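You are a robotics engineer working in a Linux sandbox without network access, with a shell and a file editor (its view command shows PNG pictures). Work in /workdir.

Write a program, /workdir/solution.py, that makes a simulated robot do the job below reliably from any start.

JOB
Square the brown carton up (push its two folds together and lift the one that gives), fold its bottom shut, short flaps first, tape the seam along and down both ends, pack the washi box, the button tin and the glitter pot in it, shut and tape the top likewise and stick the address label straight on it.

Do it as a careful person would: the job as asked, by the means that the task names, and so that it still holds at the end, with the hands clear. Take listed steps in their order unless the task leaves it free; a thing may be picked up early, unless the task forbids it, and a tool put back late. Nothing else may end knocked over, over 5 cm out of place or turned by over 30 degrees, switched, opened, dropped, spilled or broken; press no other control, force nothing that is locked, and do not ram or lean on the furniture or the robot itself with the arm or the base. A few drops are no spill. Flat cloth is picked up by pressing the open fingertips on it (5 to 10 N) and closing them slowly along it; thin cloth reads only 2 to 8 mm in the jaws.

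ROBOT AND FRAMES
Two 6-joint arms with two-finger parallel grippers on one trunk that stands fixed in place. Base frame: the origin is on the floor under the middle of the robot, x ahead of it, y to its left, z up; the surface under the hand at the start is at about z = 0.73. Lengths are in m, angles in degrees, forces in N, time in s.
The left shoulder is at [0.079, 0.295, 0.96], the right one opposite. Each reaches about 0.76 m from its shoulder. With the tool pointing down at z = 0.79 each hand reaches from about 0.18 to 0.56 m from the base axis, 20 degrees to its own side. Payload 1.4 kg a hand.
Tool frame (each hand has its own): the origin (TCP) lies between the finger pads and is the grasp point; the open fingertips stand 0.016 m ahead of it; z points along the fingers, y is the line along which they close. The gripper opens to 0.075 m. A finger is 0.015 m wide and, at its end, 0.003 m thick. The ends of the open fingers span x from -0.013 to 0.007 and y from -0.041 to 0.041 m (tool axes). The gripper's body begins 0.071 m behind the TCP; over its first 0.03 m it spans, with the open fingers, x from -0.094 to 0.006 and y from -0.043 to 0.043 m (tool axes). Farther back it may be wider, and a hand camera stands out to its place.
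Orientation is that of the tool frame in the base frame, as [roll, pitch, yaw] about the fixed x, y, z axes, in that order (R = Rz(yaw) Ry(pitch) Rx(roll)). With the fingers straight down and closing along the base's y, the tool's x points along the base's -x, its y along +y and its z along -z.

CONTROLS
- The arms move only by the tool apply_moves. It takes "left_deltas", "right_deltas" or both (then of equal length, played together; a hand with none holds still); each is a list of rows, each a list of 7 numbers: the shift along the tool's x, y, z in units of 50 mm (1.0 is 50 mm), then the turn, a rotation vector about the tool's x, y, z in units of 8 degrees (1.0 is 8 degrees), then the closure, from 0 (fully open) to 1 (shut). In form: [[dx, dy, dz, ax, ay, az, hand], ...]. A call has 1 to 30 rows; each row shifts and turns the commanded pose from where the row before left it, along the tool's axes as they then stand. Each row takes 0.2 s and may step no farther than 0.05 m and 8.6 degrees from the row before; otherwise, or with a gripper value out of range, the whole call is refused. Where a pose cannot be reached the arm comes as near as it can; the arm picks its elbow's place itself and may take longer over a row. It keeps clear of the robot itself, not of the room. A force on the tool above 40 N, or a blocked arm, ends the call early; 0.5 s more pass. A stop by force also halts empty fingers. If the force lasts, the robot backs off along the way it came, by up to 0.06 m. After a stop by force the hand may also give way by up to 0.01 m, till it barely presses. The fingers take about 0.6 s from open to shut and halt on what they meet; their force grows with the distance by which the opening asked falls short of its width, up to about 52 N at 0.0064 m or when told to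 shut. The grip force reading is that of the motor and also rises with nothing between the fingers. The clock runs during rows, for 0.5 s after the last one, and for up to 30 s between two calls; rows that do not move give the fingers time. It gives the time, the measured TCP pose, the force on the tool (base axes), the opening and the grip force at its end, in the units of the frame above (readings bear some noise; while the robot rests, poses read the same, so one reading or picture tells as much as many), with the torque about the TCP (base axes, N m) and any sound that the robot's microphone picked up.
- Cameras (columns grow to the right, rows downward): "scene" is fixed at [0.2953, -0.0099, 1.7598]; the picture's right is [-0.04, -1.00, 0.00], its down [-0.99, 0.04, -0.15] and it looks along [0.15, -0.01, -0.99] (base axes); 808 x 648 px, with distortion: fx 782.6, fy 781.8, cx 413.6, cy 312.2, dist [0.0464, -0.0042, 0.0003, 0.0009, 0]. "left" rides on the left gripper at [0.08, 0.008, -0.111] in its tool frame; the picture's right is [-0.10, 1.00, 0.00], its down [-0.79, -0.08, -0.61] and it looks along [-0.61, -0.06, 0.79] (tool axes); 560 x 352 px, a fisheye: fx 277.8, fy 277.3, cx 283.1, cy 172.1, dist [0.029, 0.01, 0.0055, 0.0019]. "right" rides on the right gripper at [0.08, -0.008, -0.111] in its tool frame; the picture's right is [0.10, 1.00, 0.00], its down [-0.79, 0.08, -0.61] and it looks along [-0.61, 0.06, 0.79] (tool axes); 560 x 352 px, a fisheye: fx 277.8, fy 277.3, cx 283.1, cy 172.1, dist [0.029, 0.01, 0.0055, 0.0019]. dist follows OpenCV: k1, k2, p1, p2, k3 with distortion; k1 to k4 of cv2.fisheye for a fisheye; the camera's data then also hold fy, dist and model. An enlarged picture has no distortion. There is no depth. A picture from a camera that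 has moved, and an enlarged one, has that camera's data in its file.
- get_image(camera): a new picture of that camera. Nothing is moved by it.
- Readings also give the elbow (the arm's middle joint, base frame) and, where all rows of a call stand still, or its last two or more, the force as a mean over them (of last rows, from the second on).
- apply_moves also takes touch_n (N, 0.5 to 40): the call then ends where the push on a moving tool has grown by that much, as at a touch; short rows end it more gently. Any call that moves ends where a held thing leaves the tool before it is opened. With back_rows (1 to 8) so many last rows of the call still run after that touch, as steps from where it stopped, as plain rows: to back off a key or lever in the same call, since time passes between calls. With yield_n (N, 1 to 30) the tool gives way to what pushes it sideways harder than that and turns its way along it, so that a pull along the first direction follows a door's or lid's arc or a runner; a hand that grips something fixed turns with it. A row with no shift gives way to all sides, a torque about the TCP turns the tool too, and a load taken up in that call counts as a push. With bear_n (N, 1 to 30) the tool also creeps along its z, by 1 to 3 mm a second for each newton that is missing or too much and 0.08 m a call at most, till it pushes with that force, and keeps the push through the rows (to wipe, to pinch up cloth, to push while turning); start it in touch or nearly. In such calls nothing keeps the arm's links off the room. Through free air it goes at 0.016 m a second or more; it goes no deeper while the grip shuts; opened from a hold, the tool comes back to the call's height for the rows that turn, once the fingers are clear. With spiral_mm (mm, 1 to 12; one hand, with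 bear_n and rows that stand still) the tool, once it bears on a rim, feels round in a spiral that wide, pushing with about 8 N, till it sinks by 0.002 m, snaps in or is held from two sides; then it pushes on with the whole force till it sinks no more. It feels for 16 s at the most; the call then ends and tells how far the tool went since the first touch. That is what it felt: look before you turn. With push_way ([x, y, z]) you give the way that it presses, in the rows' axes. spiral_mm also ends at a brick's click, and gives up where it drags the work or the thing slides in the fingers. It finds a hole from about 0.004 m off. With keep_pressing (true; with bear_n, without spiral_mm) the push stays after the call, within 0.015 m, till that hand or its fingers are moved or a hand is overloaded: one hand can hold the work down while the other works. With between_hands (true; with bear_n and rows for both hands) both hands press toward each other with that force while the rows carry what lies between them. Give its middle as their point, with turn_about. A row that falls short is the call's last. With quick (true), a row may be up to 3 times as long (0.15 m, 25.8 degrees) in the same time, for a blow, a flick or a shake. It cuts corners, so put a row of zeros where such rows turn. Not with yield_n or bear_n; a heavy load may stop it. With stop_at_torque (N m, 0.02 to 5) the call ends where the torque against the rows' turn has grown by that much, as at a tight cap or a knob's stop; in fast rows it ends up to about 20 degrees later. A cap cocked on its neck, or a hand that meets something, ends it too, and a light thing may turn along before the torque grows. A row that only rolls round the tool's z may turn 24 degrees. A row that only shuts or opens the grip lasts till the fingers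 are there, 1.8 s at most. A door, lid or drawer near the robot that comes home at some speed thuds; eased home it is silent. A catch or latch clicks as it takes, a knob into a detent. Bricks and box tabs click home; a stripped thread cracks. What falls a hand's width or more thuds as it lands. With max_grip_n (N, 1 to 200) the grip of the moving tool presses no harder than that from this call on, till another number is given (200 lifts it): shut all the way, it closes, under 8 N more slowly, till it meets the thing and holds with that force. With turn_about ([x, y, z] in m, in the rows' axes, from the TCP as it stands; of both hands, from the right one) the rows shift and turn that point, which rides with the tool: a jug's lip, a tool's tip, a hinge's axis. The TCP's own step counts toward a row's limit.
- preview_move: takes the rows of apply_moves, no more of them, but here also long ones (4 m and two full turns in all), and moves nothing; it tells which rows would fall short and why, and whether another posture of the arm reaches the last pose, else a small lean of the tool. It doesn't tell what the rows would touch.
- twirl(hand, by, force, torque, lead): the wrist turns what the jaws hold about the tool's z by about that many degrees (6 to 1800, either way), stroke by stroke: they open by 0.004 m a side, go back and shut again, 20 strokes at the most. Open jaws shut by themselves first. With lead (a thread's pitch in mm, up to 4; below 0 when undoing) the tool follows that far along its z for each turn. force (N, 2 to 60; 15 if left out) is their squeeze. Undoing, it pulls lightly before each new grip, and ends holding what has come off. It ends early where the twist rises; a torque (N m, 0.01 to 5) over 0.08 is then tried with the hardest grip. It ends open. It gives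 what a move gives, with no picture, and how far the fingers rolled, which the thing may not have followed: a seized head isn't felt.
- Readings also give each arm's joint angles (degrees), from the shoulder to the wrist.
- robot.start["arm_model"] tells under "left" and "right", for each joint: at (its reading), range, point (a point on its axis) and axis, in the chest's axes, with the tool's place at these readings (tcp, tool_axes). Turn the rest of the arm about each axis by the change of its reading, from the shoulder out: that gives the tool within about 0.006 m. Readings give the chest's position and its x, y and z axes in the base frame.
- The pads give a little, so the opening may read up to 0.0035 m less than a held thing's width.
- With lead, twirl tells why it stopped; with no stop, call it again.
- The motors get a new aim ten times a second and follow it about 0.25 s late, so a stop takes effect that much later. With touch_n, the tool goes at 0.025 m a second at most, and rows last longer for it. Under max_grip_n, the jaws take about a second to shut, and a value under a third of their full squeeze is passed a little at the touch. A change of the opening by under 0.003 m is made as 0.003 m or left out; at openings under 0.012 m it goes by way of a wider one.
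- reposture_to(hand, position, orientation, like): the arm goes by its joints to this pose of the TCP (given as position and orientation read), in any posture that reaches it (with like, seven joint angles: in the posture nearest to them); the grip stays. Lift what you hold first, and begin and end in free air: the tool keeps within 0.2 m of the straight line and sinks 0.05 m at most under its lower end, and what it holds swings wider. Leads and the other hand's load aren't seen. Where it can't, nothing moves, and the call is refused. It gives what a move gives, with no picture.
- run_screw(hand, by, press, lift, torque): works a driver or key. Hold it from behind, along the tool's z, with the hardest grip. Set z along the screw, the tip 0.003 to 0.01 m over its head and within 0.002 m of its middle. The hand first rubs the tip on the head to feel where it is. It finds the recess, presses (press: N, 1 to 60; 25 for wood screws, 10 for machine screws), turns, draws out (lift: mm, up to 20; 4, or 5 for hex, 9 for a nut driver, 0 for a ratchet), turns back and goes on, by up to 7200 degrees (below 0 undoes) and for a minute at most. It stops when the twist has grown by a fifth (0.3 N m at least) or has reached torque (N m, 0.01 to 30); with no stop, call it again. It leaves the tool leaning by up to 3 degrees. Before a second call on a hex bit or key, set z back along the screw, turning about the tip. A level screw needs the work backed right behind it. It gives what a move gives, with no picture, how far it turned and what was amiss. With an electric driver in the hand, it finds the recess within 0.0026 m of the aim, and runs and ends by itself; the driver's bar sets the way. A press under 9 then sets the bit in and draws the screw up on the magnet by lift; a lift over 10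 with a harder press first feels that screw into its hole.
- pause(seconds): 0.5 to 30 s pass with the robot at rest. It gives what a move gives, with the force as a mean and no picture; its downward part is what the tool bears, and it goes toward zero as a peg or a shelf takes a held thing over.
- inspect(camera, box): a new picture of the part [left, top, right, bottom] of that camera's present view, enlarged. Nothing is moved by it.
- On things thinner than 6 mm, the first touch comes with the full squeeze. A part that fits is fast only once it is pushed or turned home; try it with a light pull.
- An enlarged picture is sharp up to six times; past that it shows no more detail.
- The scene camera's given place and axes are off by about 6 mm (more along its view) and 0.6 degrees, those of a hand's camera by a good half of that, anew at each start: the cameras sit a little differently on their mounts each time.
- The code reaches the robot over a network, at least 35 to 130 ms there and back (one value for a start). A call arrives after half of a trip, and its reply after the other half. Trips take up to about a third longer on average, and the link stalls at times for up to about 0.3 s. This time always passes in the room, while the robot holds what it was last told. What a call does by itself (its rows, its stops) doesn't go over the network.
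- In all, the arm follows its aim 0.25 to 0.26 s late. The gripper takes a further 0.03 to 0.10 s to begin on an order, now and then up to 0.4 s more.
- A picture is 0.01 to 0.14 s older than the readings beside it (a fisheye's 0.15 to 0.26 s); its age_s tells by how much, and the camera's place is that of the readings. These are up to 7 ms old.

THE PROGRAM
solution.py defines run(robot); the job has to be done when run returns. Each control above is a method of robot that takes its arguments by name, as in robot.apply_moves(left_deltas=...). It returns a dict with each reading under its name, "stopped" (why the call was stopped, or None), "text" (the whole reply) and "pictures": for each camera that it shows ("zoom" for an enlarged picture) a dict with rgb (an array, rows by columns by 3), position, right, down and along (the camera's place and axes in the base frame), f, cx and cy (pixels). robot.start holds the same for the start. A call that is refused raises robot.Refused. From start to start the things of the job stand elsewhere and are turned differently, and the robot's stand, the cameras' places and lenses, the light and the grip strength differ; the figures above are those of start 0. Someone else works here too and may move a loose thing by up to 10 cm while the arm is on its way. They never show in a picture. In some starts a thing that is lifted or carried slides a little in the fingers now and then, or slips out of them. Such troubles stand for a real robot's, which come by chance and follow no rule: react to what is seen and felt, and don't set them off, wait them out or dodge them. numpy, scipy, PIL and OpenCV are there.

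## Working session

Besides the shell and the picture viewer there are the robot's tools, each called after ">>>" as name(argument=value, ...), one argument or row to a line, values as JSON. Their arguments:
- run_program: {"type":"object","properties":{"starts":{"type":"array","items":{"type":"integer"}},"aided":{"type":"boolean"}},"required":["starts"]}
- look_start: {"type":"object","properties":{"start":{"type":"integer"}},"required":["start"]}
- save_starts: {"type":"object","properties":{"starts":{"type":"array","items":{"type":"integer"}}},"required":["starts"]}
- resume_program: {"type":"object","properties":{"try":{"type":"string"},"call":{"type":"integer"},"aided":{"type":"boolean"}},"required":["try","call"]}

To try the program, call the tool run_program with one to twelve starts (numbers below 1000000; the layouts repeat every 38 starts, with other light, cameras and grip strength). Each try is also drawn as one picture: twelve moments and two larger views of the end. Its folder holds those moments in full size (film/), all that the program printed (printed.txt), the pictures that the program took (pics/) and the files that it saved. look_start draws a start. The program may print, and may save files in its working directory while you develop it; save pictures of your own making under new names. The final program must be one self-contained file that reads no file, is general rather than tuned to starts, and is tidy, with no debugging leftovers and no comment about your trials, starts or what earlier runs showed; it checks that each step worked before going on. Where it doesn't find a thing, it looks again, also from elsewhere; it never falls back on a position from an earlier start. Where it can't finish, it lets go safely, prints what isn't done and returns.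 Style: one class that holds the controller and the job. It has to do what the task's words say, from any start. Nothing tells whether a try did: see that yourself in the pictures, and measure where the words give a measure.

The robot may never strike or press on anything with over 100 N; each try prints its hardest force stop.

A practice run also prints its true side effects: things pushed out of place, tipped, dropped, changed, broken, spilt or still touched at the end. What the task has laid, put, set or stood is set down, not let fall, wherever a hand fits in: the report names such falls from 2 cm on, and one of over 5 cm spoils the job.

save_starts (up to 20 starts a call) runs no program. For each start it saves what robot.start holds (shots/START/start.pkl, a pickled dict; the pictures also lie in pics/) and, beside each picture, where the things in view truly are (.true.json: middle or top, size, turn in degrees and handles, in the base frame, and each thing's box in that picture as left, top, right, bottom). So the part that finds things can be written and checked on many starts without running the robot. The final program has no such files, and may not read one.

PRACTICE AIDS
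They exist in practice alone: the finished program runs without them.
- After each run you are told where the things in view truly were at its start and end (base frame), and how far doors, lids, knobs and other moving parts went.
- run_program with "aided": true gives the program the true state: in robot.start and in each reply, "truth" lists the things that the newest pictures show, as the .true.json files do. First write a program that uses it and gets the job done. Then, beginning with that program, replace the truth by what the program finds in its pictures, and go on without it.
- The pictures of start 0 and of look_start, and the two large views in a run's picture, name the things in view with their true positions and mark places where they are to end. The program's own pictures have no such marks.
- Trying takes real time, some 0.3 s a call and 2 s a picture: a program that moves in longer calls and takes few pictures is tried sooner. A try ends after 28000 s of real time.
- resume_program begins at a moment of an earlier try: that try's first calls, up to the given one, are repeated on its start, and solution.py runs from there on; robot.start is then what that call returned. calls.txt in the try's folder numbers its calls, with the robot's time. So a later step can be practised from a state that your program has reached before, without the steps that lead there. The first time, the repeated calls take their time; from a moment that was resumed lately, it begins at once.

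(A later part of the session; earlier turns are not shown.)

```bash
cd /workdir && cat src/40_carton.py
```

```text
    # The carton

    def plant(self, hand):
        """Lowers the fingertips in small steps till they lag behind their aim or bear on something."""
        least, free = np.inf, self.now[hand + '_contact_force'][2]
        for _ in range(16):
            self.shift(**{hand: -0.003 * Z})
            lag = self.lag(hand)[2]
            if lag - least > 0.004 or self.now[hand + '_contact_force'][2] > min(free, 4) + 13:
                return self.tip_of(hand)[2]
            least = min(least, lag + 0.001)
        raise InterruptedError('the fingertips met nothing')

    def fork(self):
        """Parts the right hand's fingers: the outer one is to push the fold, the inner one keeps it from climbing."""
        self.closure['right'], self.pivot['right'] = 1 - FORK / SPAN, FINGERTIP * Z - FORK / 2 * Y

    def catch_fold(self, spot, along):
        """Pushes the right hand's fingertip from a spot against the fold. False where it passes over it."""
        axes = self.goal['right'][1]
        self.move(right=[self.reaching('right', spot - 0.01 * along + up * Z, axes) for up in (0.03, 0)])
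        for _ in range(2):
            self.shift(right=0.005 * along)
            self.trim('right')
        slack = (self.tip_of('left') - self.tip_of('right')) @ along - 2 * (HALF_LENGTH + HALF_WIDTH)
        for step in (slack + 0.035, 0.01, 0.01, 0.01, 0.01, 0.01):
            self.shift(0.005, right=step * along)
            if self.lag('right') @ along < -0.015:
                return True
        return False

    def raise_fold(self, along, most):
        """Presses the folds together and lifts the right one.

        Returns 0 where the carton has opened, 1 where it stayed flat and -1 where the finger slipped over it."""
        def station(angle, force):
            raised = start['right'] + 0.16 * ((1 - cos(angle)) * along + (sin(angle) - sin(2)) * Z)
            return {'left': (*tip(start['left'], self.goal['left'][1]), -0.75 * force * along),
                    'right': (*self.reaching('right', raised, self.goal['right'][1]), force * along)}

        start = {hand: self.tip_of(hand) - self.lag(hand) * Z for hand in HANDS}
        for angle, force in ((2, 10), (5, 12), (8, 0.8 * most), (9, most), (14, 16), (22, 13), (32, 9), (45, 5)):
            start['left'][2] += np.clip((self.now['left_contact_force'][2] - 11) / 4000, -0.001, 0.003)
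            self.move(0.008, 3, **station(angle, force))
            apart = (self.lag('left') - self.lag('right')) @ along
            if apart < -0.03 and angle > 14:
                raise InterruptedError('the finger slipped off the half open carton')
            if not -0.03 < apart < 0.015:
                self.through([station(lower, 0) for lower in np.linspace(angle, 8, 3)], 0.012)
                return np.sign(apart)
        return 0

    def slide_flat(self, place):
        """Draws the flat carton to a place under two fingertips."""
        def station(middle, yaw, up):
            points = {hand: middle + turn(Z, yaw) @ [-0.03, along, up] for hand, along in (('left', 0.04), ('right', -0.19))}
            return {hand: tip(point, leaning(hand, 12, np.interp(point[0], [0.24, 0.33], [-8, 18]))) for hand, point in points.items()}

        middle, yaw = self.middle, self.yaw
        self.closure.update(left=SHUT, right=SHUT)
        self.swing(**station(middle, yaw, 0.16))
        self.move(**station(middle, yaw, 0.035))
        self.trim(*HANDS)
        self.move(**station(middle, yaw, 0.022))
        depth = {hand: self.plant(hand) - TABLE for hand in HANDS}
        self.move(0.012, **{hand: [(*station(middle + (place - middle) * part, yaw * (1 - part), depth[hand])[hand], -9 * Z)
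                                   for part in (0, 0.33, 0.67, 1)] for hand in HANDS})
        self.shift(0.012, **{hand: -self.lag(hand) * [1, 1, 0] for hand in HANDS})
        self.lift(0.12, *HANDS)

    def stop_fold(self, gap):
        """Plants the left fingertips a gap away from the carton's left fold. Returns how far across the carton they stand."""
        def pose(across, lean, forward, roll, up=0):
            return tip(self.at(across, HALF_LENGTH + gap, up), leaning('left', lean, forward, self.yaw) @ turn(Z, roll))

        def room(stance):
            position, axes = pose(*stance)
            tube = distance(balls(position, axes, SHUT), Block(self.at(0, gap, 0.16), self.yaw, (0.256, 0.23))) - HAND_BALLS[:, 3]
            free = min(clearance(position + aside * Y, axes, self.others('carton'), SHUT) + aside / 2 for aside in (0, 0.02))
            return (min(free, tube[6:].min() + 0.015, (margin('left', position, axes) - 3) / 300, 0.018)
                    - abs(np.subtract(stance, (0, 32, 8, 0))) @ [0.04, 1e-4, 1e-4, 1e-4])

        stance = max(product((0, -0.025, 0.025), (24, 32, 40), (8, 20, 32), (0, -15, -30)), key=room)
        self.closure['left'] = SHUT
        self.swing(left=pose(*stance, 0.16))
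        self.move(left=pose(*stance, 0.028))
        self.trim('left')
        self.shift(left=-0.01 * Z)
        self.plant('left')
        return stance[0]

    def open_tube(self, across):
        """Opens the flat carton half way, trying the fold at several heights. Returns where its lower right fold is."""
        spot, along, axes = self.at(across, -0.289, 0), turn(Z, self.yaw) @ Y, leaning('right', 20, 0, self.yaw)
        self.closure['right'] = SHUT
        self.swing(right=tip(spot + 0.16 * Z, axes))
        self.move(right=tip(spot + 0.028 * Z, axes))
        self.trim('right')
        self.shift(right=-0.014 * Z)
        spot[2] = self.plant('right') + 0.012 + 0.16 * sin(self.shear - 5) * (self.shear > 9)
        self.lift(0.04, 'right')
        self.fork()
        step = -0.0025
        for attempt in range(8):
            higher = self.raise_fold(along, min(19 + 2 * attempt, 25)) if self.catch_fold(spot, along) else -1
            if not higher:
                return self.tip_of('right') - self.lag('right') - 0.16 * sin(45) * (Z - along)
            step = step if higher * step > 0 else higher * max(0.7 * abs(step), 0.001)
            spot[2] += step
        raise InterruptedError('the carton did not open')

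    def square_up(self, gap):
        """Opens the carton into a tube and bends it past square, so that it springs back to nearly square."""
        def wall(angle):
            return 0.16 * (sin(angle) * Z - cos(angle) * along)

        def corner(angle, squeeze=0, press=0):
            part, lean = (np.interp(angle, [45, 85], ends) for ends in ([1, 0.94], [20, 32]))
            return (*self.reaching('right', hinge + part * wall(angle), leaning('right', lean, 5, self.yaw)),
                    squeeze * along - press * unit(wall(angle)))

        def on_top(angle, press=0, inboard=0.11, up=0):
            return (*tip(flat(hinge) + wall(angle) + inboard * along + (stop[2] + 0.007 + up) * Z, leaning('left', 34, 25, self.yaw)),
                    -press * unit(wall(angle)))

        along, across = turn(Z, self.yaw) @ Y, self.stop_fold(gap)
        stop = self.tip_of('left')
        if self.shear < 20:
            hinge = self.open_tube(across)
        else:
            self.fork()
            hinge = self.at(across, gap - HALF_LENGTH - 0.008, -0.006)
            position, axes, _ = corner(self.shear)
            position = position - (gap + 0.012) * along
            self.swing(right=(position + 0.06 * Z, axes))
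            self.trim('right')
            self.move(0.012, right=[(position, axes)] + [corner(angle, 4) for angle in np.linspace(self.shear, 58, 3)])
        self.move(0.012, right=[corner(58, 4), corner(72, 3, 1), corner(85, 1, 4), corner(95, 0, 5)])
        for _ in range(4):
            if self.now['right_contact_force'][2] < 9:
                hinge[2] -= 0.003
                self.move(right=corner(95, 0, 5))
        away = [(*tip(stop + aside * along + up * Z, self.goal['left'][1]), 0 * Z)
                for aside, up in ((0.01, 0.004), (0.024, 0.012), (0.03, 0.09), (0.05, 0.12))]
        self.move(0.02, left=away + [on_top(95, 0, 0.26, 0.03), on_top(95, up=0.03)])
        self.move(0.008, left=on_top(95, 10))
        stages = ((105, 10), (115, 9), (125, 6), (135, 3))
        self.move(0.012, left=[on_top(*stage) for stage in stages], right=[corner(angle, 0, 4) for angle, _ in stages])
        self.wait(15)
        self.move(0.015, left=[on_top(angle, 3) for angle in (120, 105, 92)], right=[corner(angle, 0, 3) for angle in (120, 105, 92)])
        self.move(0.015, left=on_top(90, up=0.05), right=(corner(88)[0] + 0.05 * Z, *corner(88)[1:]))
        self.pivot['right'] = FINGERTIP * Z

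    def stand_up(self):
        """Takes the lying tube by its upper flap and rears it onto its far end."""
        def held(crease, pitch, yaw=0):
            axes = axes_from(turn(Z, yaw) @ turn(Y, pitch) @ X, -turn(Z, yaw) @ Y)
            return crease - 0.05 * axes[:, 2], axes

        def reared(angle):
            return self.place - HALF_WIDTH * X + turn(Y, angle) @ [-FLAP - WALL - 0.004, 0, 0.16]

        crease, yaw = self.at(-WALL / 2, -0.16 * cos(self.shear), 0.16 * sin(self.shear) + 0.004), self.yaw
        ahead, axes = turn(Z, yaw) @ X, held(crease, 28, yaw)[1]
        mouth = crease - 0.047 * ahead + 0.01 * Z
        self.closure['right'] = OPEN
        steep = held(crease, np.interp(crease[0], [0.35, 0.41], [45, 28]), yaw)[1]
        self.swing(right=(mouth - 0.065 * ahead + 0.1 * Z, steep))
        self.move(right=(mouth - 0.065 * ahead + 0.005 * Z, steep))
        self.trim('right')
        self.move(0.012, right=(mouth, axes))
        self.grip(20, right=SHUT)
        try:
            self.move(0.015, right=[held(crease + 0.05 * Z - 0.03 * ahead, 42, yaw)] + [
                held(reared(angle), pitch) for angle, pitch in ((30, 55), (45, 68), (60, 80), (75, 82), (90, 82))])
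        finally:
            self.grip(right=0.5)
            self.shift(right=-0.065 * self.goal['right'][1][:, 2])

    def clasp(self, axle, yaw, reach, force=0):
        """Poses of both hands, their fingertips facing each other along an axle."""
        along = turn(Z, yaw) @ Y
        axes = {hand: leaning(hand, 40, 12, 0.8 * yaw) if SIDE[hand] * yaw > 0
                else leaning(hand, 40 + 0.15 * abs(yaw), 12 + 0.45 * abs(yaw)) for hand in HANDS}
        return {hand: (*tip(axle + SIDE[hand] * reach * along, axes[hand]), -SIDE[hand] * force * along) for hand in HANDS}

    def through(self, stations, step=0.02):
        return self.move(step, **{hand: [station[hand] for station in stations] for hand in HANDS})

    def turn_over(self, offset):
        """Lifts the carton between the fingertips, off its middle, so that its bottom swings down, and rolls it onto the table.

        Where no tape shows on top, an earlier go has left the carton on its side."""
        def held(ahead, height, reach=HALF_LENGTH, force=12):
            return self.clasp(landing + ahead * X + height * Z, 0, reach, force)

        upended = self.taped_share(self.find_carton(UPENDED), 0.015, 1.8 * HALF_LENGTH) > 0.5
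        axle = self.at(-offset, 0, -0.087) if upended else self.at(0.003, 0, -0.1)
        landing = np.array([self.place[0], -0.34, TABLE])
        self.closure.update(left=SHUT, right=SHUT)
        self.swing(**self.clasp(axle + 0.135 * Z, self.yaw, HALF_LENGTH + 0.05))
        self.move(**self.clasp(axle, self.yaw, HALF_LENGTH + 0.03))
        self.trim(*HANDS)
        self.through([self.clasp(axle + up * Z, self.yaw, HALF_LENGTH, force) for up, force in ((0, 0), (0, 12), (0.085, 12))], 0.008)
        self.through([held(-0.08, 0.175), held(-0.085, 0.153)], 0.012)
        self.wait(1.5)
        self.through([held(-0.045, 0.131), held(-0.005, 0.106), held(0.018, 0.082), held(0.018, 0.082, force=0)], 0.008)
        self.expect_carton(landing)
        self.through([held(0.018, 0.084, HALF_LENGTH + 0.035, 0), held(0.018, 0.21, HALF_LENGTH + 0.05, 0)])

    def slide(self, place, by):
        """Takes the standing carton between the fingertips, draws it to a place and turns it.

        Returns the angle by which it was turned, which the reach of the arms may keep below the one asked."""
        grip = wrap(self.yaw + np.clip(by, -16, 16), 90) - np.clip(by, -16, 16)
        half = HALF_LENGTH if abs(wrap(grip - self.yaw, 180)) < 45 else HALF_WIDTH
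        by = np.clip(grip + by, -48, 48) - grip
        middle, clear = self.middle - 0.028 * Z, 0.065 + 0.045 * cos(self.flaps.min())
        way = (place - middle) * [1, 1, 0]
        self.closure.update(left=SHUT, right=SHUT)
        self.swing(**self.clasp(middle + clear * Z, grip, half + 0.035))
        self.move(**self.clasp(middle, grip, half + 0.028))
        self.trim(*HANDS)
        self.move(0.012, **self.clasp(middle, grip, half - 0.01))
        self.through([self.clasp(middle + way * part, grip + by * part, half - 0.01) for part in np.linspace(0.2, 1, 5)]
                     + [self.clasp(middle + way, grip + by, half + 0.025)], 0.012)
        self.expect_carton(place)
        self.move(**self.clasp(middle + way + clear * Z, grip + by, half + 0.03))
        return by

    def arrange(self, place, by):
        """Brings the standing carton to a place and turns it by an angle, in as many goes as it takes."""
        for _ in range(8):
            if abs(by) < 8 and np.linalg.norm((self.middle - place)[:2]) < 0.022:
                return
            before = self.yaw
            asked = self.slide(place, by)
            self.find_carton()
            by -= asked + wrap(self.yaw - before - asked, 180)
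        raise RuntimeError('the carton could not be brought into place')

    def at(self, across, along, up):
        """A point given from the middle of the carton's rim, or of its lower wall while it lies."""
        return self.middle + turn(Z, self.yaw) @ [across, along, up]

    def spread_long_flaps(self, reach):
        """Bends the long flaps a little outward, so that the short ones pass between them."""
        def station(across, up):
            return {'left': tip(self.at(-across, 0.03, up), leaning('left', 38, 0, self.yaw)),
                    'right': tip(self.at(across, 0.03, up), leaning('right', 30, 25, self.yaw))}

        self.closure.update(left=SHUT, right=SHUT)
        self.swing(left=tip(self.at(-0.055, 0.11, 0.12), leaning('left', 38, 0)),
                   right=tip(self.at(0.04, -0.08, 0.12), leaning('right', 30, 25)))
        self.through([station(0.05, 0.11), station(0.05, 0.06)])
        self.through([station(reach, 0.055), station(0.05, 0.06), station(0.05, 0.11)], 0.012)

    def beside(self, hand, along, up):
        """A point given from the middle of the rim, toward the wall that faces a hand."""
        return self.middle + turn(Z, wrap(self.yaw, 90)) @ [0, SIDE[hand] * along, up]

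    def fold_lone_flap(self, half, lever, deepest, hand, other):
        """Bends one flap in, while the other hand backs the opposite wall."""
        def station(angle, radius, out, up):
            points = {hand: (half - radius * sin(angle), radius * cos(angle)), other: (half + out, up)}
            return {name: tip(self.beside(name, *point), leaning(name, 32, 15)) for name, point in points.items()}

        self.closure.update(left=SHUT, right=SHUT)
        self.swing(**station(-30, 0.11, 0.04, 0.09))
        self.move(**station(-35, 0.06, 0.03, -0.018))
        self.trim(*HANDS)
        for angles in ((-20, -5, 10, 20), [28], [36], [46], [58], np.linspace(72, min(deepest, 115), 3)):
            self.through([station(angle, np.interp(angle, [40, 90], [lever, 0.05]),
                                  np.interp(angle, [-20, 10, 100], [0.012, -0.002, 0.006]), -0.018) for angle in angles], 0.012)
            self.urge(*HANDS)
        if deepest < 100:
            self.bear_down(17, hand)
        self.wait(10)
        self.push.update(left=0 * Z, right=0 * Z)
        self.through([station(70, 0.06, 0.03, -0.018), station(20, 0.12, 0.04, 0.1)])

    def fold_pair(self, half, lever, deepest):
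        """Bends two opposite flaps in with the inner fingers."""
        def station(angle, further=0):
            radius = further + np.interp(angle, [-10, 30, 40, 90, 150], [0.06, lever, lever, 0.05, 0.06])
            axes = {hand: leaning(hand, np.interp(angle, [90, 157], [28, 13]), 15, wrap(self.yaw, 90)) for hand in HANDS}
            return {hand: (*tip(self.beside(hand, half - radius * sin(angle), radius * cos(angle))
                                + SIDE[hand] * SPAN / 2 * axes[hand][:, 1], axes[hand]), 0 * Z) for hand in HANDS}

        self.closure.update(left=OPEN, right=OPEN)
        self.swing(**station(-20, 0.06))
        self.move(**station(-30))
        self.trim(*HANDS)
        self.through([station(angle) for angle in range(-20, 41, 15)], 0.012)
        if (self.lag('left') - self.lag('right'))[1] > 0.7 * lever:
            self.through([station(-30), station(-20, 0.06)])
            raise InterruptedError('the flaps are jammed')
        self.through([station(angle) for angle in np.linspace(55, deepest, 7)], 0.012)
        self.urge(*HANDS)
        if deepest < 100:
            self.bear_down(17, *HANDS)
        self.wait(10)
        self.through([station(angle) for angle in np.linspace(deepest, 40, 5)] + [station(20, 0.07)])

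    def fold_flaps(self):
        """Folds the two flaps that face the hands, the bottom's short ones so far that they spring back to level."""
        if abs(self.yaw) < 45:
            angles, bend = self.flaps[:2], (HALF_LENGTH - 0.002, 0.052, 157 if self.level == UPENDED else 115)
        else:
            angles, bend = self.flaps[[3, 2] if self.yaw > 0 else [2, 3]], (HALF_WIDTH - 0.002, 0.06, 98)
        if np.ptp(angles) > 25:
            self.fold_lone_flap(*bend, *(HANDS[flap] for flap in np.argsort(angles)))
        else:
            self.fold_pair(*bend)

    def fold_near_flap_first(self):
        """Folds the long flaps over short ones that the goods have kept from being bent far.

        The right hand holds the short flaps down till the near flap covers them, then fetches the far one."""
        def near(angle, radius=0.066, force=0, lean=0):
            return (*tip(self.at(radius * sin(angle) - 0.086, 0.058, radius * cos(angle)), leaning('left', 32, lean, self.yaw)),
                    force * turn(Z, self.yaw) @ [cos(angle), 0, -sin(angle)])

        def far(angle, radius=0.06, force=0):
            axes = leaning('right', 35, np.interp(angle, [20, 90], [24, 10]), self.yaw)
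            return (*tip(self.at(0.086 - radius * sin(angle), 0.03, radius * cos(angle)), axes),
                    force * turn(Z, self.yaw) @ [-cos(angle), 0, -sin(angle)])

        bar, ahead, pull = slanting('right', 50, 10, self.yaw), turn(Z, self.yaw) @ X, 3
        self.closure.update(left=SHUT, right=SHUT)
        self.swing(left=near(-21, 0.14), right=tip(self.at(0.03, 0.052, 0.12), bar))
        self.trim(*HANDS)
        self.move(0.015, left=near(-28, 0.085), right=tip(self.at(0.034, 0.052, -0.022), bar))
        self.move(0.008, left=[near(-19, 0.061), near(-6, 0.052), near(20, 0.05), near(56, 0.056)],
                  right=[(*self.goal['right'], -force * ahead) for force in (0, 0, 1, 2)])
        slip = np.clip(-self.lag('left') @ ahead, 0, 0.025) * ahead
        self.move(right=(*tip(self.at(0.04, 0, 0.12), bar), 0 * Z))
        self.swing(right=far(0, 0.13))
        self.move(right=[(position + slip, axes) for position, axes, _ in (far(-18, 0.12), far(-36, 0.072))] + [far(-18)])
        self.move(0.008, left=[near(60, 0.062, 2), near(68, force=4), near(78, force=6), near(92, force=9)],
                  right=[far(-6, force=2), far(0, force=3), far(0, force=2), far(-3)])
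        position, axes, push = near(92, 0.06, 13, 28)
        self.move(0.008, left=(position + np.clip(self.lag('left')[2], -0.01, 0.014) * Z, axes, push))
        for angle, force in ((15, 1), (35, 3), (42, 3), (50, 4), (62, 5), (76, 6), (92, 8)):
            position, axes, push = far(angle, np.interp(angle, [15, 50, 76], [0.06, 0.048, 0.052]), force)
            push -= pull * min(1.4 * cos(angle), 1) * ahead
            self.move(0.012, left=(*self.goal['left'], -0.6 * flat(push) - 15 * Z), right=(position, axes, push))
            pull = np.clip(pull + 250 * self.lag('right') @ ahead, 0, 12)
        self.wait(10)
        self.move(left=near(25, 0.1, lean=15), right=far(20, 0.11))
```

```bash
cd /workdir && cat src/60_pack.py src/80_job.py src/90_run.py
```

```text
    # The goods

    def others(self, name=None):
        return [block for other, block in self.things.items() if other != name]

    def grasp(self, thing, yaw, lean):
        """The pose that takes a thing by its sides, the camera toward yaw + 180 and lowered by the lean."""
        length, width, height = thing.size
        offset = [0.45 * (width - length), 0, FINGERTIP * cos(lean) - 0.011 - 0.2 * height]
        return thing.top + turn(Z, yaw) @ offset, leaning('left', 0, lean, yaw)

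    def best_grasp(self, hand, name, thing, leans):
        """Worth, yaw and lean of the best way to take a thing. The worth is below zero where there is none."""
        def worth(yaw, lean):
            position, axes = self.grasp(thing, yaw, lean)
            reach = min(margin(hand, position + up * Z, axes) for up in (0, 0.07)) - 2
            return reach if reach < -8 else min(1.5 * reach, 1000 * clearance(position, axes, blocks) - 5, 20) * (1 - abs(lean) / 150)

        blocks = self.others(name)
        yaws = range(-180, 180, 6) if thing.size[0] == thing.size[1] else (thing.yaw, thing.yaw + 180)
        return max((worth(yaw, lean), yaw, lean) for yaw in yaws for lean in leans)

    def best_reach(self, name, thing):
        """Worth, yaw, lean and hand of the best way to take a thing from afar."""
        return max((*self.best_grasp(hand, name, thing, (20, 29, 36, 42, 47)), hand) for hand in HANDS)

    def take(self, hand, name, yaw, lean):
        """Lifts a thing a little. False where it turns out to lie elsewhere."""
        thing = self.things[name]
        position, axes = self.grasp(thing, yaw, lean)
        self.closure[hand] = OPEN
        self.travel(hand, position + 0.062 * Z, axes)
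        self.trim(hand)
        seen = fit_thing(self.glance(hand), name, thing.top, 0.12)
        if not seen:
            raise InterruptedError(f'the {name} is not where it was')
        if np.linalg.norm(seen.top - thing.top) > 0.025 or abs(wrap(seen.yaw - thing.yaw, 180)) > 12:
            self.things[name] = seen
            return False
        self.move(0.012, **{hand: [(position + seen.top - thing.top + up * Z, axes) for up in (0.045, 0)]})
        self.grip(12, **{hand: SHUT})
        self.taken_from[hand] = self.goal[hand]
        self.shift(0.015, **{hand: 0.07 * Z})
        if min(abs(self.now[hand + '_opening'] - width) for width in GOODS[name]) > 0.007:
            raise InterruptedError(f'the fingers missed the {name}')
        return True

    def travel(self, hand, position, axes):
        """Goes to a pose by way of a height that clears the open carton."""
        self.rise(hand)
        self.swing(**{hand: (np.r_[position[:2], self.ceiling(position)], axes)})
        if self.ceiling(position) > position[2]:
            self.move(**{hand: (position, axes)})

    def rise(self, *hands):
        for hand in hands:
            height = self.ceiling(self.goal[hand][0]) - self.goal[hand][0][2]
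            if height > 0:
                self.lift(height, hand)

    def ceiling(self, position):
        near = distance(np.r_[position[:2], TABLE], self.things['carton'])
        return max(position[2], np.interp(near, [0.1, 0.2], [self.things['carton'].top[2] + 0.07, 0.9]), 0.9)

    def set_down(self, hand, pose):
        """Lowers a held thing from a little above a pose, lets go of it and draws the hand up."""
        self.move(0.015, **{hand: (pose[0] + 0.02 * Z, pose[1])})
        self.trim(hand)
        self.move(0.006, **{hand: (pose[0] - 0.002 * Z, pose[1])})
        self.grip(**{hand: max(1 - (self.now[hand + '_opening'] + 0.013) / SPAN, OPEN)})
        del self.taken_from[hand]
        self.shift(0.015, **{hand: 0.055 * Z})

    def free_spot(self, hand, name, lean):
        """Where a hand at this lean can put a thing so that the right hand can take it for the carton."""
        best = -6, None, None
        for x in self.place[0] + np.arange(-0.05, 0.11, 0.035):
            for y in np.arange(-0.145, -0.04, 0.02):
                for yaw in range(-120, 121, 30):
                    spot = Block(np.array([x, y, TABLE + GOODS[name][2]]), yaw, GOODS[name])
                    position, axes = self.grasp(spot, yaw, lean)
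                    worth = min(1.5 * margin(hand, position + 0.07 * Z, axes) - 3, 1.5 * margin(hand, position, axes) - 3,
                                1000 * clearance(position, axes, self.others(name)) - 5, 25,
                                1000 * min(distance(spot.top, block) for block in self.others(name)) - 500 * spot.size[0] - 15)
                    if worth > best[0]:
                        worth = min(worth, self.best_grasp('right', name, spot, [SLOTS[name][2]])[0])
                        best = max(best, (worth, spot, yaw), key=lambda choice: choice[0])
        return best[1:]

    def bring_near(self, hand, name, yaw, lean):
        """Moves a thing to where the right hand reaches it with the fingers down."""
        spot, turned = self.free_spot(hand, name, lean)
        if spot is None:
            raise RuntimeError(f'there is no room for the {name} beside the carton')
        if self.take(hand, name, yaw, lean):
            position, axes = self.grasp(spot, turned, lean)
            self.travel(hand, position + 0.06 * Z, axes)
            self.set_down(hand, (position, axes))
            self.things[name] = spot

    def drag(self, hand, top, by, roll, force):
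        """Presses the fingertips on the top of a thing and draws it along."""
        self.closure[hand] = SHUT
        position, axes = pressing(hand, top, roll)
        self.travel(hand, position + 0.03 * Z, axes)
        self.trim(hand)
        self.shift(**{hand: -0.018 * Z})
        felt = np.r_[top[:2], self.plant(hand)]
        if felt[2] < top[2] - 0.02:
            raise InterruptedError('the fingertips came down beside the thing')
        self.move(0.008, **{hand: [(*pressing(hand, felt + part * by, roll), -force * Z) for part in (0, 0.33, 0.67, 1)]})
        self.move(**{hand: (*pressing(hand, felt + by + 0.05 * Z, roll), 0 * Z)})

    def draw_near(self, name):
        """Draws a thing that no hand can take a stretch toward where one can."""
        def room(hand, spot, by, roll):
            poses = [pressing(hand, spot + part * by, roll) for part in (0, 1)]
            return min(min(margin(hand, *pose) - 3, 1000 * clearance(*pose, blocks, SHUT) - 5) for pose in poses)

        thing, blocks, plans = self.things[name], self.others(name), []
        ends = thing.top + np.outer([-0.5, 0.5], (thing.size[0] - thing.size[1]) * turn(Z, thing.yaw) @ X)
        for by in (*0.07 * CIRCLE, *0.12 * CIRCLE):
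            moved = self.resting(thing, thing.top + 0.75 * by)
            free = min(distance(ends + part * by, block).min() for block in blocks for part in (0.5, 1)) - thing.size[1] / 2
            if free > 0.01 and moved.top[2] <= thing.top[2] and moved.top[0] > self.edge + 0.1:
                pull = max(product(HANDS, [max(ends, key=by.dot)], [by], (0, 90, -90)), key=lambda pull: min(room(*pull), 5))
                if room(*pull) > 0:
                    plans.append((min(self.best_reach(name, moved)[0], 12) - 30 * np.linalg.norm(by), pull))
        if not plans:
            raise RuntimeError(f'the {name} is out of reach')
        self.drag(*max(plans, key=lambda plan: plan[0])[1], 6)

    def put_in(self, name, yaw):
        """Takes a thing with the right hand and sets it on the carton's floor."""
        across, along, lean = SLOTS[name]

        def over(across, along, up):
            spot = Block(self.at(across, along, 0) * [1, 1, 0] + (FLOOR + GOODS[name][2] + up) * Z, 0, GOODS[name])
            return self.grasp(spot, self.yaw - 90, lean)

        # The hand barely fits: its body passes the flaps' tips first, and then, after a step aside, its camera.
        entry, low = (across / 2, along + (-0.02 if lean else 0.02)), 0.087 - GOODS[name][2]
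        if not self.take('right', name, yaw, lean):
            return False
        self.travel('right', *over(*entry, 0.19))
        self.trim('right')
        self.move(0.02, right=over(*entry, low))
        self.move(0.012, right=over(across, along, low))
        self.set_down('right', over(across, along, 0))
        self.move(0.02, right=[over(*entry, 0.08), over(*entry, 0.19)])
        return True

    def is_packed(self, name):
        """Looks for a thing round where it last was, and where it is not there, in the carton and from other sides."""
        def outside(thing):
            return distance(thing.top, self.things['carton']) > 0

        self.find_carton()
        seen = fit_thing(self.look(self.things[name].top, 0.7), name, self.things[name].top, 0.25)
        if seen and outside(seen):
            self.things[name] = self.resting(seen, seen.top)
            return False
        camera = self.peek('right', self.at(0, 0, -WALL), self.at(0, -0.03, 0.27))
        seen = fit_thing(camera, name, np.r_[self.middle[:2], FLOOR + GOODS[name][2]], HALF_LENGTH, True)
        if seen and not outside(seen):
            return True
        self.find_thing(name)
        return not outside(self.things[name])

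    def advance(self, name):
        """Takes a thing one step toward the carton. True where that step has put it in."""
        thing = self.things[name]
        worth, yaw, _ = self.best_grasp('right', name, thing, [SLOTS[name][2]])
        if worth > 3:
            return self.put_in(name, yaw)
        worth, yaw, lean, hand = self.best_reach(name, thing)
        if worth < 1:
            self.draw_near(name)
            self.rise(*HANDS)
            self.find_thing(name)
        else:
            self.bring_near(hand, name, yaw, lean)
        return False

    def pack(self, name):
        for _ in range(16):
            try:
                self.find_carton()
                if not self.advance(name):
                    self.rise(*HANDS)
                    continue
            except InterruptedError:
                self.recover()
            if self.is_packed(name):
                del self.things[name]
                return
        raise RuntimeError(f'the {name} is not in the carton')

    # The job

    def recover(self):
        """Draws the hands back after a stop, and puts down what they still carry."""
        for height in (0.06, 0.04, 0.02, 0):
            self.sag = {hand: (np.zeros(3), np.eye(3)) for hand in HANDS}
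            try:
                self.lift(height, *(hand for hand in HANDS if not self.parked(hand)))
                if self.hold is not None and self.now['right_opening'] > 0.01:
                    self.swing(right=self.gun_grasp(self.gun_rest, self.hold, 0.1))
                    self.lay_gun(self.gun_rest)
                self.hold, self.pivot['right'], self.load['right'] = None, FINGERTIP * Z, (0 * Z, 0 * Z)
                for hand, (position, axes) in list(self.taken_from.items()):
                    if self.now[hand + '_opening'] > 0.01:
                        self.travel(hand, position + 0.06 * Z, axes)
                        self.set_down(hand, (position, axes))
                self.taken_from.clear()
                self.rise(*HANDS)
                return self.park()
            except (InterruptedError, self.robot.Refused):
                continue

    def insist(self, what, step, done, tries=4):
        """Repeats a step till a look shows that it has worked."""
        for _ in range(tries):
            try:
                step()
            except InterruptedError:
                self.recover()
            if done():
                return
        raise RuntimeError(f'{what} did not work')

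    def find_goods(self):
        """Looks where the feeder and the goods that are not yet packed are."""
        self.find_label()
        for name in GOODS.keys() & self.things.keys():
            self.find_thing(name)

    def prepare(self):
        """Looks the table over, chooses the work place and clears the tape gun from it."""
        self.survey()
        self.gun = self.gun_rest = gun_at(np.clip(self.edge + 0.07, 0.3, 0.4), -0.65, 24)
        self.label = np.array([self.edge + 0.27, 0.2, LABEL_HEIGHT]), 0
        self.find_label()
        mat = feeder_parts(*self.label)[0]
        self.things.update({name: Block(mat.top + size[2] * Z, 0, size) for name, size in GOODS.items()},
                           carton=Block(np.array([self.edge + 0.18, -0.24, TABLE]), 0, (0, 0, 0)))
        self.find_carton(LYING)
        self.calibrate()
        self.find_goods()
        nearest = min(self.things[name].top[1] - np.hypot(*self.things[name].size[:2]) / 2 for name in (*GOODS, 'feeder'))
        front = np.array([self.edge, np.clip(nearest - 0.19, -0.21, -0.15), TABLE])
        self.place = np.r_[np.clip(min(max(self.edge + 0.15, 0.435), self.edge + distance(front, self.things['leaflet']) - 0.2), 0.405, 0.47), front[1:]]
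        self.bring_gun(self.gun_rest)

    def work_on_carton(self, what, step, done, *levels):
        """Repeats a step till a look at the carton shows that it has worked."""
        if not done():
            self.insist(what, step, lambda: self.find_carton(*levels) and done(), 7)

    def open_carton(self):
        def attempt():
            for _ in range(3):
                if self.shear < 20 and (np.linalg.norm(self.middle - place) > 0.025 or abs(self.yaw) > 10):
                    self.slide_flat(place)
                    self.find_carton()
            self.square_up(next(gaps))

        place = np.r_[min(max(self.edge + 0.08, 0.415), self.place[0]), self.place[1:]]
        gaps = iter((0.018, 0.027, 0.014, 0.033) * 2)
        self.find_carton()
        self.work_on_carton('squaring the carton', attempt, lambda: self.shear > 75)
        self.work_on_carton('standing the carton up', self.stand_up, lambda: self.level == UPENDED, LYING, UPENDED)

    def fold(self):
        def squarely(step, yaw=8):
            if abs(wrap(yaw - self.yaw, 180)) > 17 or np.linalg.norm((self.middle - self.place)[:2]) > 0.035:
                self.arrange(self.place, wrap(yaw - self.yaw, 180))
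            step()

        def short_flaps():
            if self.flaps[2:].max() > next(limits, -4):
                squarely(lambda: self.spread_long_flaps(next(reaches, 0.13)))
                self.find_carton()
            squarely(self.fold_flaps)

        def long_flaps():
            if self.flaps[2:].max() < 35 and (self.level == UPRIGHT or next(singly)):
                squarely(self.fold_near_flap_first)
            else:
                squarely(self.fold_flaps, 84)

        limits, reaches, singly = iter([1 if self.level == UPRIGHT else 5]), iter((0.11, 0.122)), iter((False, True) * 4)
        self.work_on_carton('folding the short flaps', short_flaps, lambda: self.flaps[:2].min() > 45)
        self.work_on_carton('folding the long flaps', long_flaps, lambda: self.flaps[2:].min() > 35)

    def tape(self):
        """Tapes the seam from each end in turn. Where the tape does not take, the roller is run a little to either side."""
        def attempt():
            self.bring_gun(self.gun_rest)
            self.find_carton()
            self.fold()
            self.arrange(self.place, wrap(HEADING - self.yaw, 180))
            self.track = track + next(asides)
            self.tape_half()

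        for by in (0, -180):
            self.arrange(self.place, wrap(HEADING - self.yaw, 180) + by)
            track, asides = self.track, iter((0, 0, 0.012, -0.012, 0, 0.024, -0.024, 0))
            self.insist('taping', attempt, self.half_taped, 8)

    def close_bottom(self):
        self.fold()
        self.tape()

    def turn_carton_over(self):
        self.arrange(self.place, wrap(HEADING - self.yaw, 180))
        offsets = iter((0.018, 0.03, 0.04, 0.05) * 2)
        self.work_on_carton('turning the carton over', lambda: self.turn_over(next(offsets)),
                            lambda: self.flaps[2:].max() < 35, UPENDED, UPRIGHT)
        self.level = UPRIGHT

    def pack_goods(self):
        """Packs the goods in their order, but those within reach before one that lies behind them."""
        while rest := [name for name in GOODS if name in self.things]:
            self.find_goods()
            self.pack(next((name for name in rest if self.best_reach(name, self.things[name])[0] >= 1), rest[-1]))

    def close_top(self):
        self.find_carton()
        self.arrange(self.place, wrap(HEADING - self.yaw, 180))
        self.fold()
        self.tape()

    def put_gun_back(self):
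        self.find_carton()
        self.arrange(self.place, 0)
        self.bring_gun(self.gun_home)

    def work(self):
        steps = [self.prepare, self.open_carton, self.close_bottom, self.turn_carton_over, self.pack_goods, self.close_top,
                 self.stick_label, self.put_gun_back]
        try:
            while steps:
                steps[0]()
                steps.pop(0)
            self.park()
        except (RuntimeError, InterruptedError, self.robot.Refused) as trouble:
            print(f'Stopped because {trouble}. Not done:', ', '.join(step.__name__.replace('_', ' ') for step in steps))
            self.recover()


def run(robot):
    Packer(robot).work()
```

```bash
cd /workdir && cat src/30_see.py src/15_vis.py
```

```text
    # Looking

    def develop(self, name, picture):
        """Adds to a picture its tints, as they differ from that of the table."""
        camera = dict(picture, **{key: np.array(picture[key], float) for key in ('position', 'right', 'down', 'along')})
        camera['position'] -= self.eye_error * (name == 'scene')
        if name not in self.wood:
            self.wood[name] = table_tint(camera)
        return dict(camera, tints=tints(camera['rgb']) - self.wood[name])

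    def look(self, point=None, size=0.55):
        """A picture of the scene camera, enlarged round a point where one is given."""
        if point is None:
            return self.develop('scene', self.robot.get_image(camera='scene')['pictures']['scene'])
        half = self.eye['f'] * size / 2 / np.linalg.norm(point - self.eye['position']) * np.array([1, 0.85])
        corner = np.clip(project(self.eye, point) - half, 0, np.maximum(self.eye['size'] - 2 * half, 0))
        box = np.r_[corner, np.minimum(corner + 2 * half, self.eye['size'])].astype(int).tolist()
        return self.develop('scene', self.robot.inspect(camera='scene', box=box)['pictures']['zoom'])

    def glance(self, hand):
        return self.develop(hand, self.robot.get_image(camera=hand)['pictures'][hand])

    def peek(self, hand, target, eye, aslant=38):
        """A picture of a hand's camera, taken from a point toward a target that lies so far aslant of the fingers."""
        lens = axes_from([-sin(aslant), -0.06 * SIDE[hand], cos(aslant)], Z)
        turns = [turn(target - eye, roll) @ axes_from(target - eye, X) @ lens.T for roll in range(0, 360, 15)]
        poses = [(eye - axes @ [0.08, 0.008 * SIDE[hand], -0.111], axes) for axes in turns]
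        self.closure[hand] = OPEN
        self.travel(hand, *max(poses, key=lambda pose: min(margin(hand, *pose), 700 * clearance(*pose, self.others()))))
        self.wait(0.5)
        return self.glance(hand)

    def overlook(self, hand, point, aside=0):
        """A picture of a place from above, in which the fingers do not hide it."""
        way = flat(point - BASE[hand])
        eye = point - way + turn(Z, aside) @ unit(way) * np.clip(np.linalg.norm(way) - 0.1, 0.2, 0.4) + 0.37 * Z
        return self.peek(hand, point, eye, 19)

    def views(self, point):
        """Pictures of a place from one side after the other."""
        self.park()
        yield self.look(point, 0.7)
        for aside in (0, -12, 12):
            camera = self.overlook(HANDS[int(point[1] < 0)], point, aside)
            self.park()
            yield camera

    def search(self, name, fit, point):
        """What a fit finds in the first picture that shows a thing, near a point or else anywhere on the table."""
        for near in (point, *(np.array([self.edge + 0.2, y, point[2]]) for y in (-0.1, 0.25, -0.5))):
            for camera in self.views(near):
                found = fit(camera, near)
                if found:
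                    return found
        raise RuntimeError(f'the {name} was not found')

    def survey(self):
        """Learns the table's colour in each camera, and finds the table's edge, the wall and the leaflet."""
        left_view, _ = (self.develop(hand, self.robot.start['pictures'][hand]) for hand in HANDS)
        self.park()
        camera = self.look()
        self.eye = dict(camera, rgb=None, tints=None, size=np.array(camera['rgb'].shape[1::-1]))
        self.edge, self.things['wall'], self.things['leaflet'] = find_room(camera, left_view)

    def calibrate(self):
        """Finds how far the scene camera is off, by where it shows the fingertips in front of the flat carton."""
        errors = []
        for hand, along, heights in (('left', 0.06, (0.2, 0.11)), ('right', -0.2, (0.11, 0.2))):
            self.closure[hand] = SHUT
            ray = unit(self.eye['position'] - self.at(-0.03, along, 0))
            for height in heights:
                point = self.at(-0.03, along, 0) + ray * height / ray[2]
                poses = [tip(point, leaning(hand, lean, forward)) for lean in range(-45, 46, 15) for forward in (0, 15, 30)]
                self.swing(**{hand: max(poses, key=lambda pose: abs(pose[1][:, 1] @ ray) + min(margin(hand, *pose) - 8, 0))})
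                shift = fit_fingers(shrunk(self.look(point, 0.2), 2), *self.pose(hand))
                errors.append(shift - ray * shift[2] / ray[2])
            self.park(hand)
        self.eye_error = np.mean(errors, axis=0)

    def find_carton(self, *levels):
        """Looks how the carton is placed. levels tell how it may be: LYING, UPENDED or UPRIGHT. Returns the picture."""
        self.park()
        masked = [cuboid(*feeder_parts(*self.label)[0]._replace(size=(0.2, 0.35, 0))), *gun_parts(self.gun, self.eye['position'])[1:]]
        for _ in range(3):
            near = self.things['carton'].top
            camera = self.look(np.r_[near[:2], TABLE + 0.09], 0.6)
            fits = {level: fit_tube(camera, masked, near) if level == LYING else fit_carton(camera, masked, level, near)
                    for level in levels or [self.level]}
            self.level = max(fits, key=lambda level: fits[level][0])
            _, self.middle, self.yaw, self.shear, self.flaps = fits[self.level]
            self.things['carton'] = carton_block(self.middle, self.yaw, self.shear, self.flaps)
            if np.linalg.norm((self.things['carton'].top - near)[:2]) < 0.07:
                break
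        return camera

    def expect_carton(self, place):
        self.things['carton'] = self.things['carton']._replace(top=np.r_[place[:2], self.things['carton'].top[2]])

    def find_label(self):
        self.label = self.search('label', fit_feeder, self.label[0])
        self.things['feeder'] = Block(self.label[0] + 0.014 * turn(Z, self.label[1]) @ Y, self.label[1], (0.12, 0.142, 0.075))

    def find_thing(self, name):
        seen = self.search(name, lambda camera, near: fit_thing(camera, name, near, 0.25), self.things[name].top)
        self.things[name] = self.resting(seen, seen.top)

    def resting(self, thing, place):
        """A thing as it stands at a place, on the mat or on the table."""
        on_mat = distance(flat(place), feeder_parts(*self.label)[0]) == 0
        return thing._replace(top=np.r_[place[:2], (MAT if on_mat else TABLE) + thing.size[2]])

    def sight_gun(self, expected):
        """The gun as it shows from over its handle, or from higher up where that is out of reach."""
        hold = self.best_hold(expected) if expected.stance == 'flat' else None
        if hold is None:
            return fit_gun(self.overlook('right', gun_point(expected, GUN_MIDDLE)), expected)
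        self.closure['right'] = OPEN
        self.travel('right', *self.gun_grasp(expected, hold, 0.13))
        self.wait(0.5)
        return fit_gun(self.glance('right'), expected)

    def find_gun(self):
        """Looks for the tape gun where it should be, then all over the right of the table, till two looks agree."""
        for place in (None, (0.45, -0.62), (0.4, -0.45), (0.65, -0.55), (0.35, -0.78), (0.6, -0.75), (0.5, -0.2)):
            guess = fit_gun(self.overlook('right', np.r_[place, TABLE]), gun_at(*place, 0)) if place else self.gun
            for _ in range(3):
                seen = guess and self.sight_gun(guess)
                if seen and np.linalg.norm(seen.handle - guess.handle) < 0.05 and seen.stance[:3] == guess.stance[:3]:
                    self.gun = seen
                    return
                guess = seen
        raise RuntimeError('the tape gun was not found')


def project(camera, points):
    way = np.asarray(points, float) - camera['position']
    x, y, z = (way @ camera[axis] for axis in ('right', 'down', 'along'))
    k, z = camera.get('dist'), np.maximum(z, 0.01)
    if camera.get('model') == 'fisheye':
        radius = np.hypot(x, y) + 1e-9
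        angle = np.arctan2(radius, z)
        scale = angle * np.polyval([*k[::-1], 1], angle**2) / radius
    else:
        square = (x * x + y * y) / z**2
        scale = (1 if k is None else 1 + k[0] * square + k[1] * square**2) / z
    return np.stack([camera['cx'] + camera['f'] * scale * x, camera['cy'] + camera.get('fy', camera['f']) * scale * y], axis=-1)


def sample(camera, image, points):
    """The values of an image where a grid of points shows in it, NaN outside of it."""
    pixels = project(camera, points).astype(np.float32)
    return cv2.remap(image, pixels[..., 0], pixels[..., 1], cv2.INTER_LINEAR, borderValue=(np.nan,) * 3)


def grid(xs, ys, z):
    return np.stack(np.broadcast_arrays(xs[:, None], ys[None], z), axis=-1)


def tints(rgb):
    """For each pixel, the logarithms of red over green, of green over blue, and of green."""
    red, green, blue = cv2.split(np.log(cv2.GaussianBlur(rgb.astype(np.float32), (0, 0), 0.8) + 4))
    return cv2.merge([red - green, green - blue, green])


def table_tint(camera):
    seen = sample(camera, tints(camera['rgb']), grid(np.arange(0.37, 0.72, 0.005), np.arange(-0.7, 0.42, 0.005), TABLE))
    seen = seen[seen[..., 2] > np.nanpercentile(seen[..., 2], 90) - 0.6]
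    tint = np.median(seen, axis=0)
    for _ in range(8):
        tint = np.median(seen[np.linalg.norm(seen[:, :2] - tint[:2], axis=1) < 0.08], axis=0)
    return tint


def steps(profile, width):
    """For each place of a profile, the mean of the values after it less that of the ones before."""
    return ndimage.correlate1d(profile, np.repeat([-1, 1], width) / width, mode='nearest')


def wood_end(camera, edge):
    """How far to the left a picture shows the table."""
    ys = np.arange(0.2, 0.7, 0.004)
    seen = sample(camera, camera['tints'], grid(np.arange(edge, edge + 0.4, 0.004), ys, TABLE))
    wood = (abs(seen[..., 0] + seen[..., 1]) < 0.09) & (seen[..., 2] > -0.5)
    return ys[wood.sum(axis=0) > 10].max(initial=0)


def find_room(camera, left_view):
    """The table's front edge, and the wall and the standing leaflet as blocks."""
    xs, ys = np.arange(0.1, 1.0, 0.004), np.arange(-0.5, 0.7, 0.004)
    seen = sample(camera, camera['tints'], grid(xs, ys, TABLE))
    warmth, light = seen[..., 0] + seen[..., 1], seen[..., 2]
    rise = np.nan_to_num(steps(light.T, 3).T.clip(-0.2, 0.2) * (ndimage.shift(warmth, (-3, 0), order=0) > -0.1))
    edge = xs[np.argmax(rise[:, ys < 0.4].sum(axis=1) * (xs > 0.16) * (xs < 0.42))]
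    wall = max(0.41, wood_end(camera, edge), wood_end(left_view, edge) - 0.025)
    white = (warmth < -0.15) & (light > -0.45) & (abs(xs - edge - 0.475) < 0.155)[:, None] & (ys < wall - 0.25)
    parts, _ = ndimage.label(ndimage.binary_opening(white, np.ones((3, 3))))
    rows, columns = np.nonzero(parts == np.argmax(np.bincount(parts.ravel())[1:]) + 1)
    hull = cv2.approxPolyDP(cv2.convexHull(np.float32([xs[rows], ys[columns]]).T.copy()), 0.008, True)[:, 0]
    left, right = max(zip(hull, np.roll(hull, -1, axis=0)), key=lambda ends: ends[0][1] - ends[1][1])
    yaw = np.degrees(np.arctan2(right[0] - left[0], left[1] - right[1]))
    leaflet = Block(np.r_[left, TABLE + 0.28] + turn(Z, yaw) @ [0.12, -0.21, 0], yaw, (0.22, 0.42, 0.28))
    return edge, Block(np.array([0.5, wall + 0.06, 1.5]), 0, (1.5, 0.2, 1)), leaflet
```

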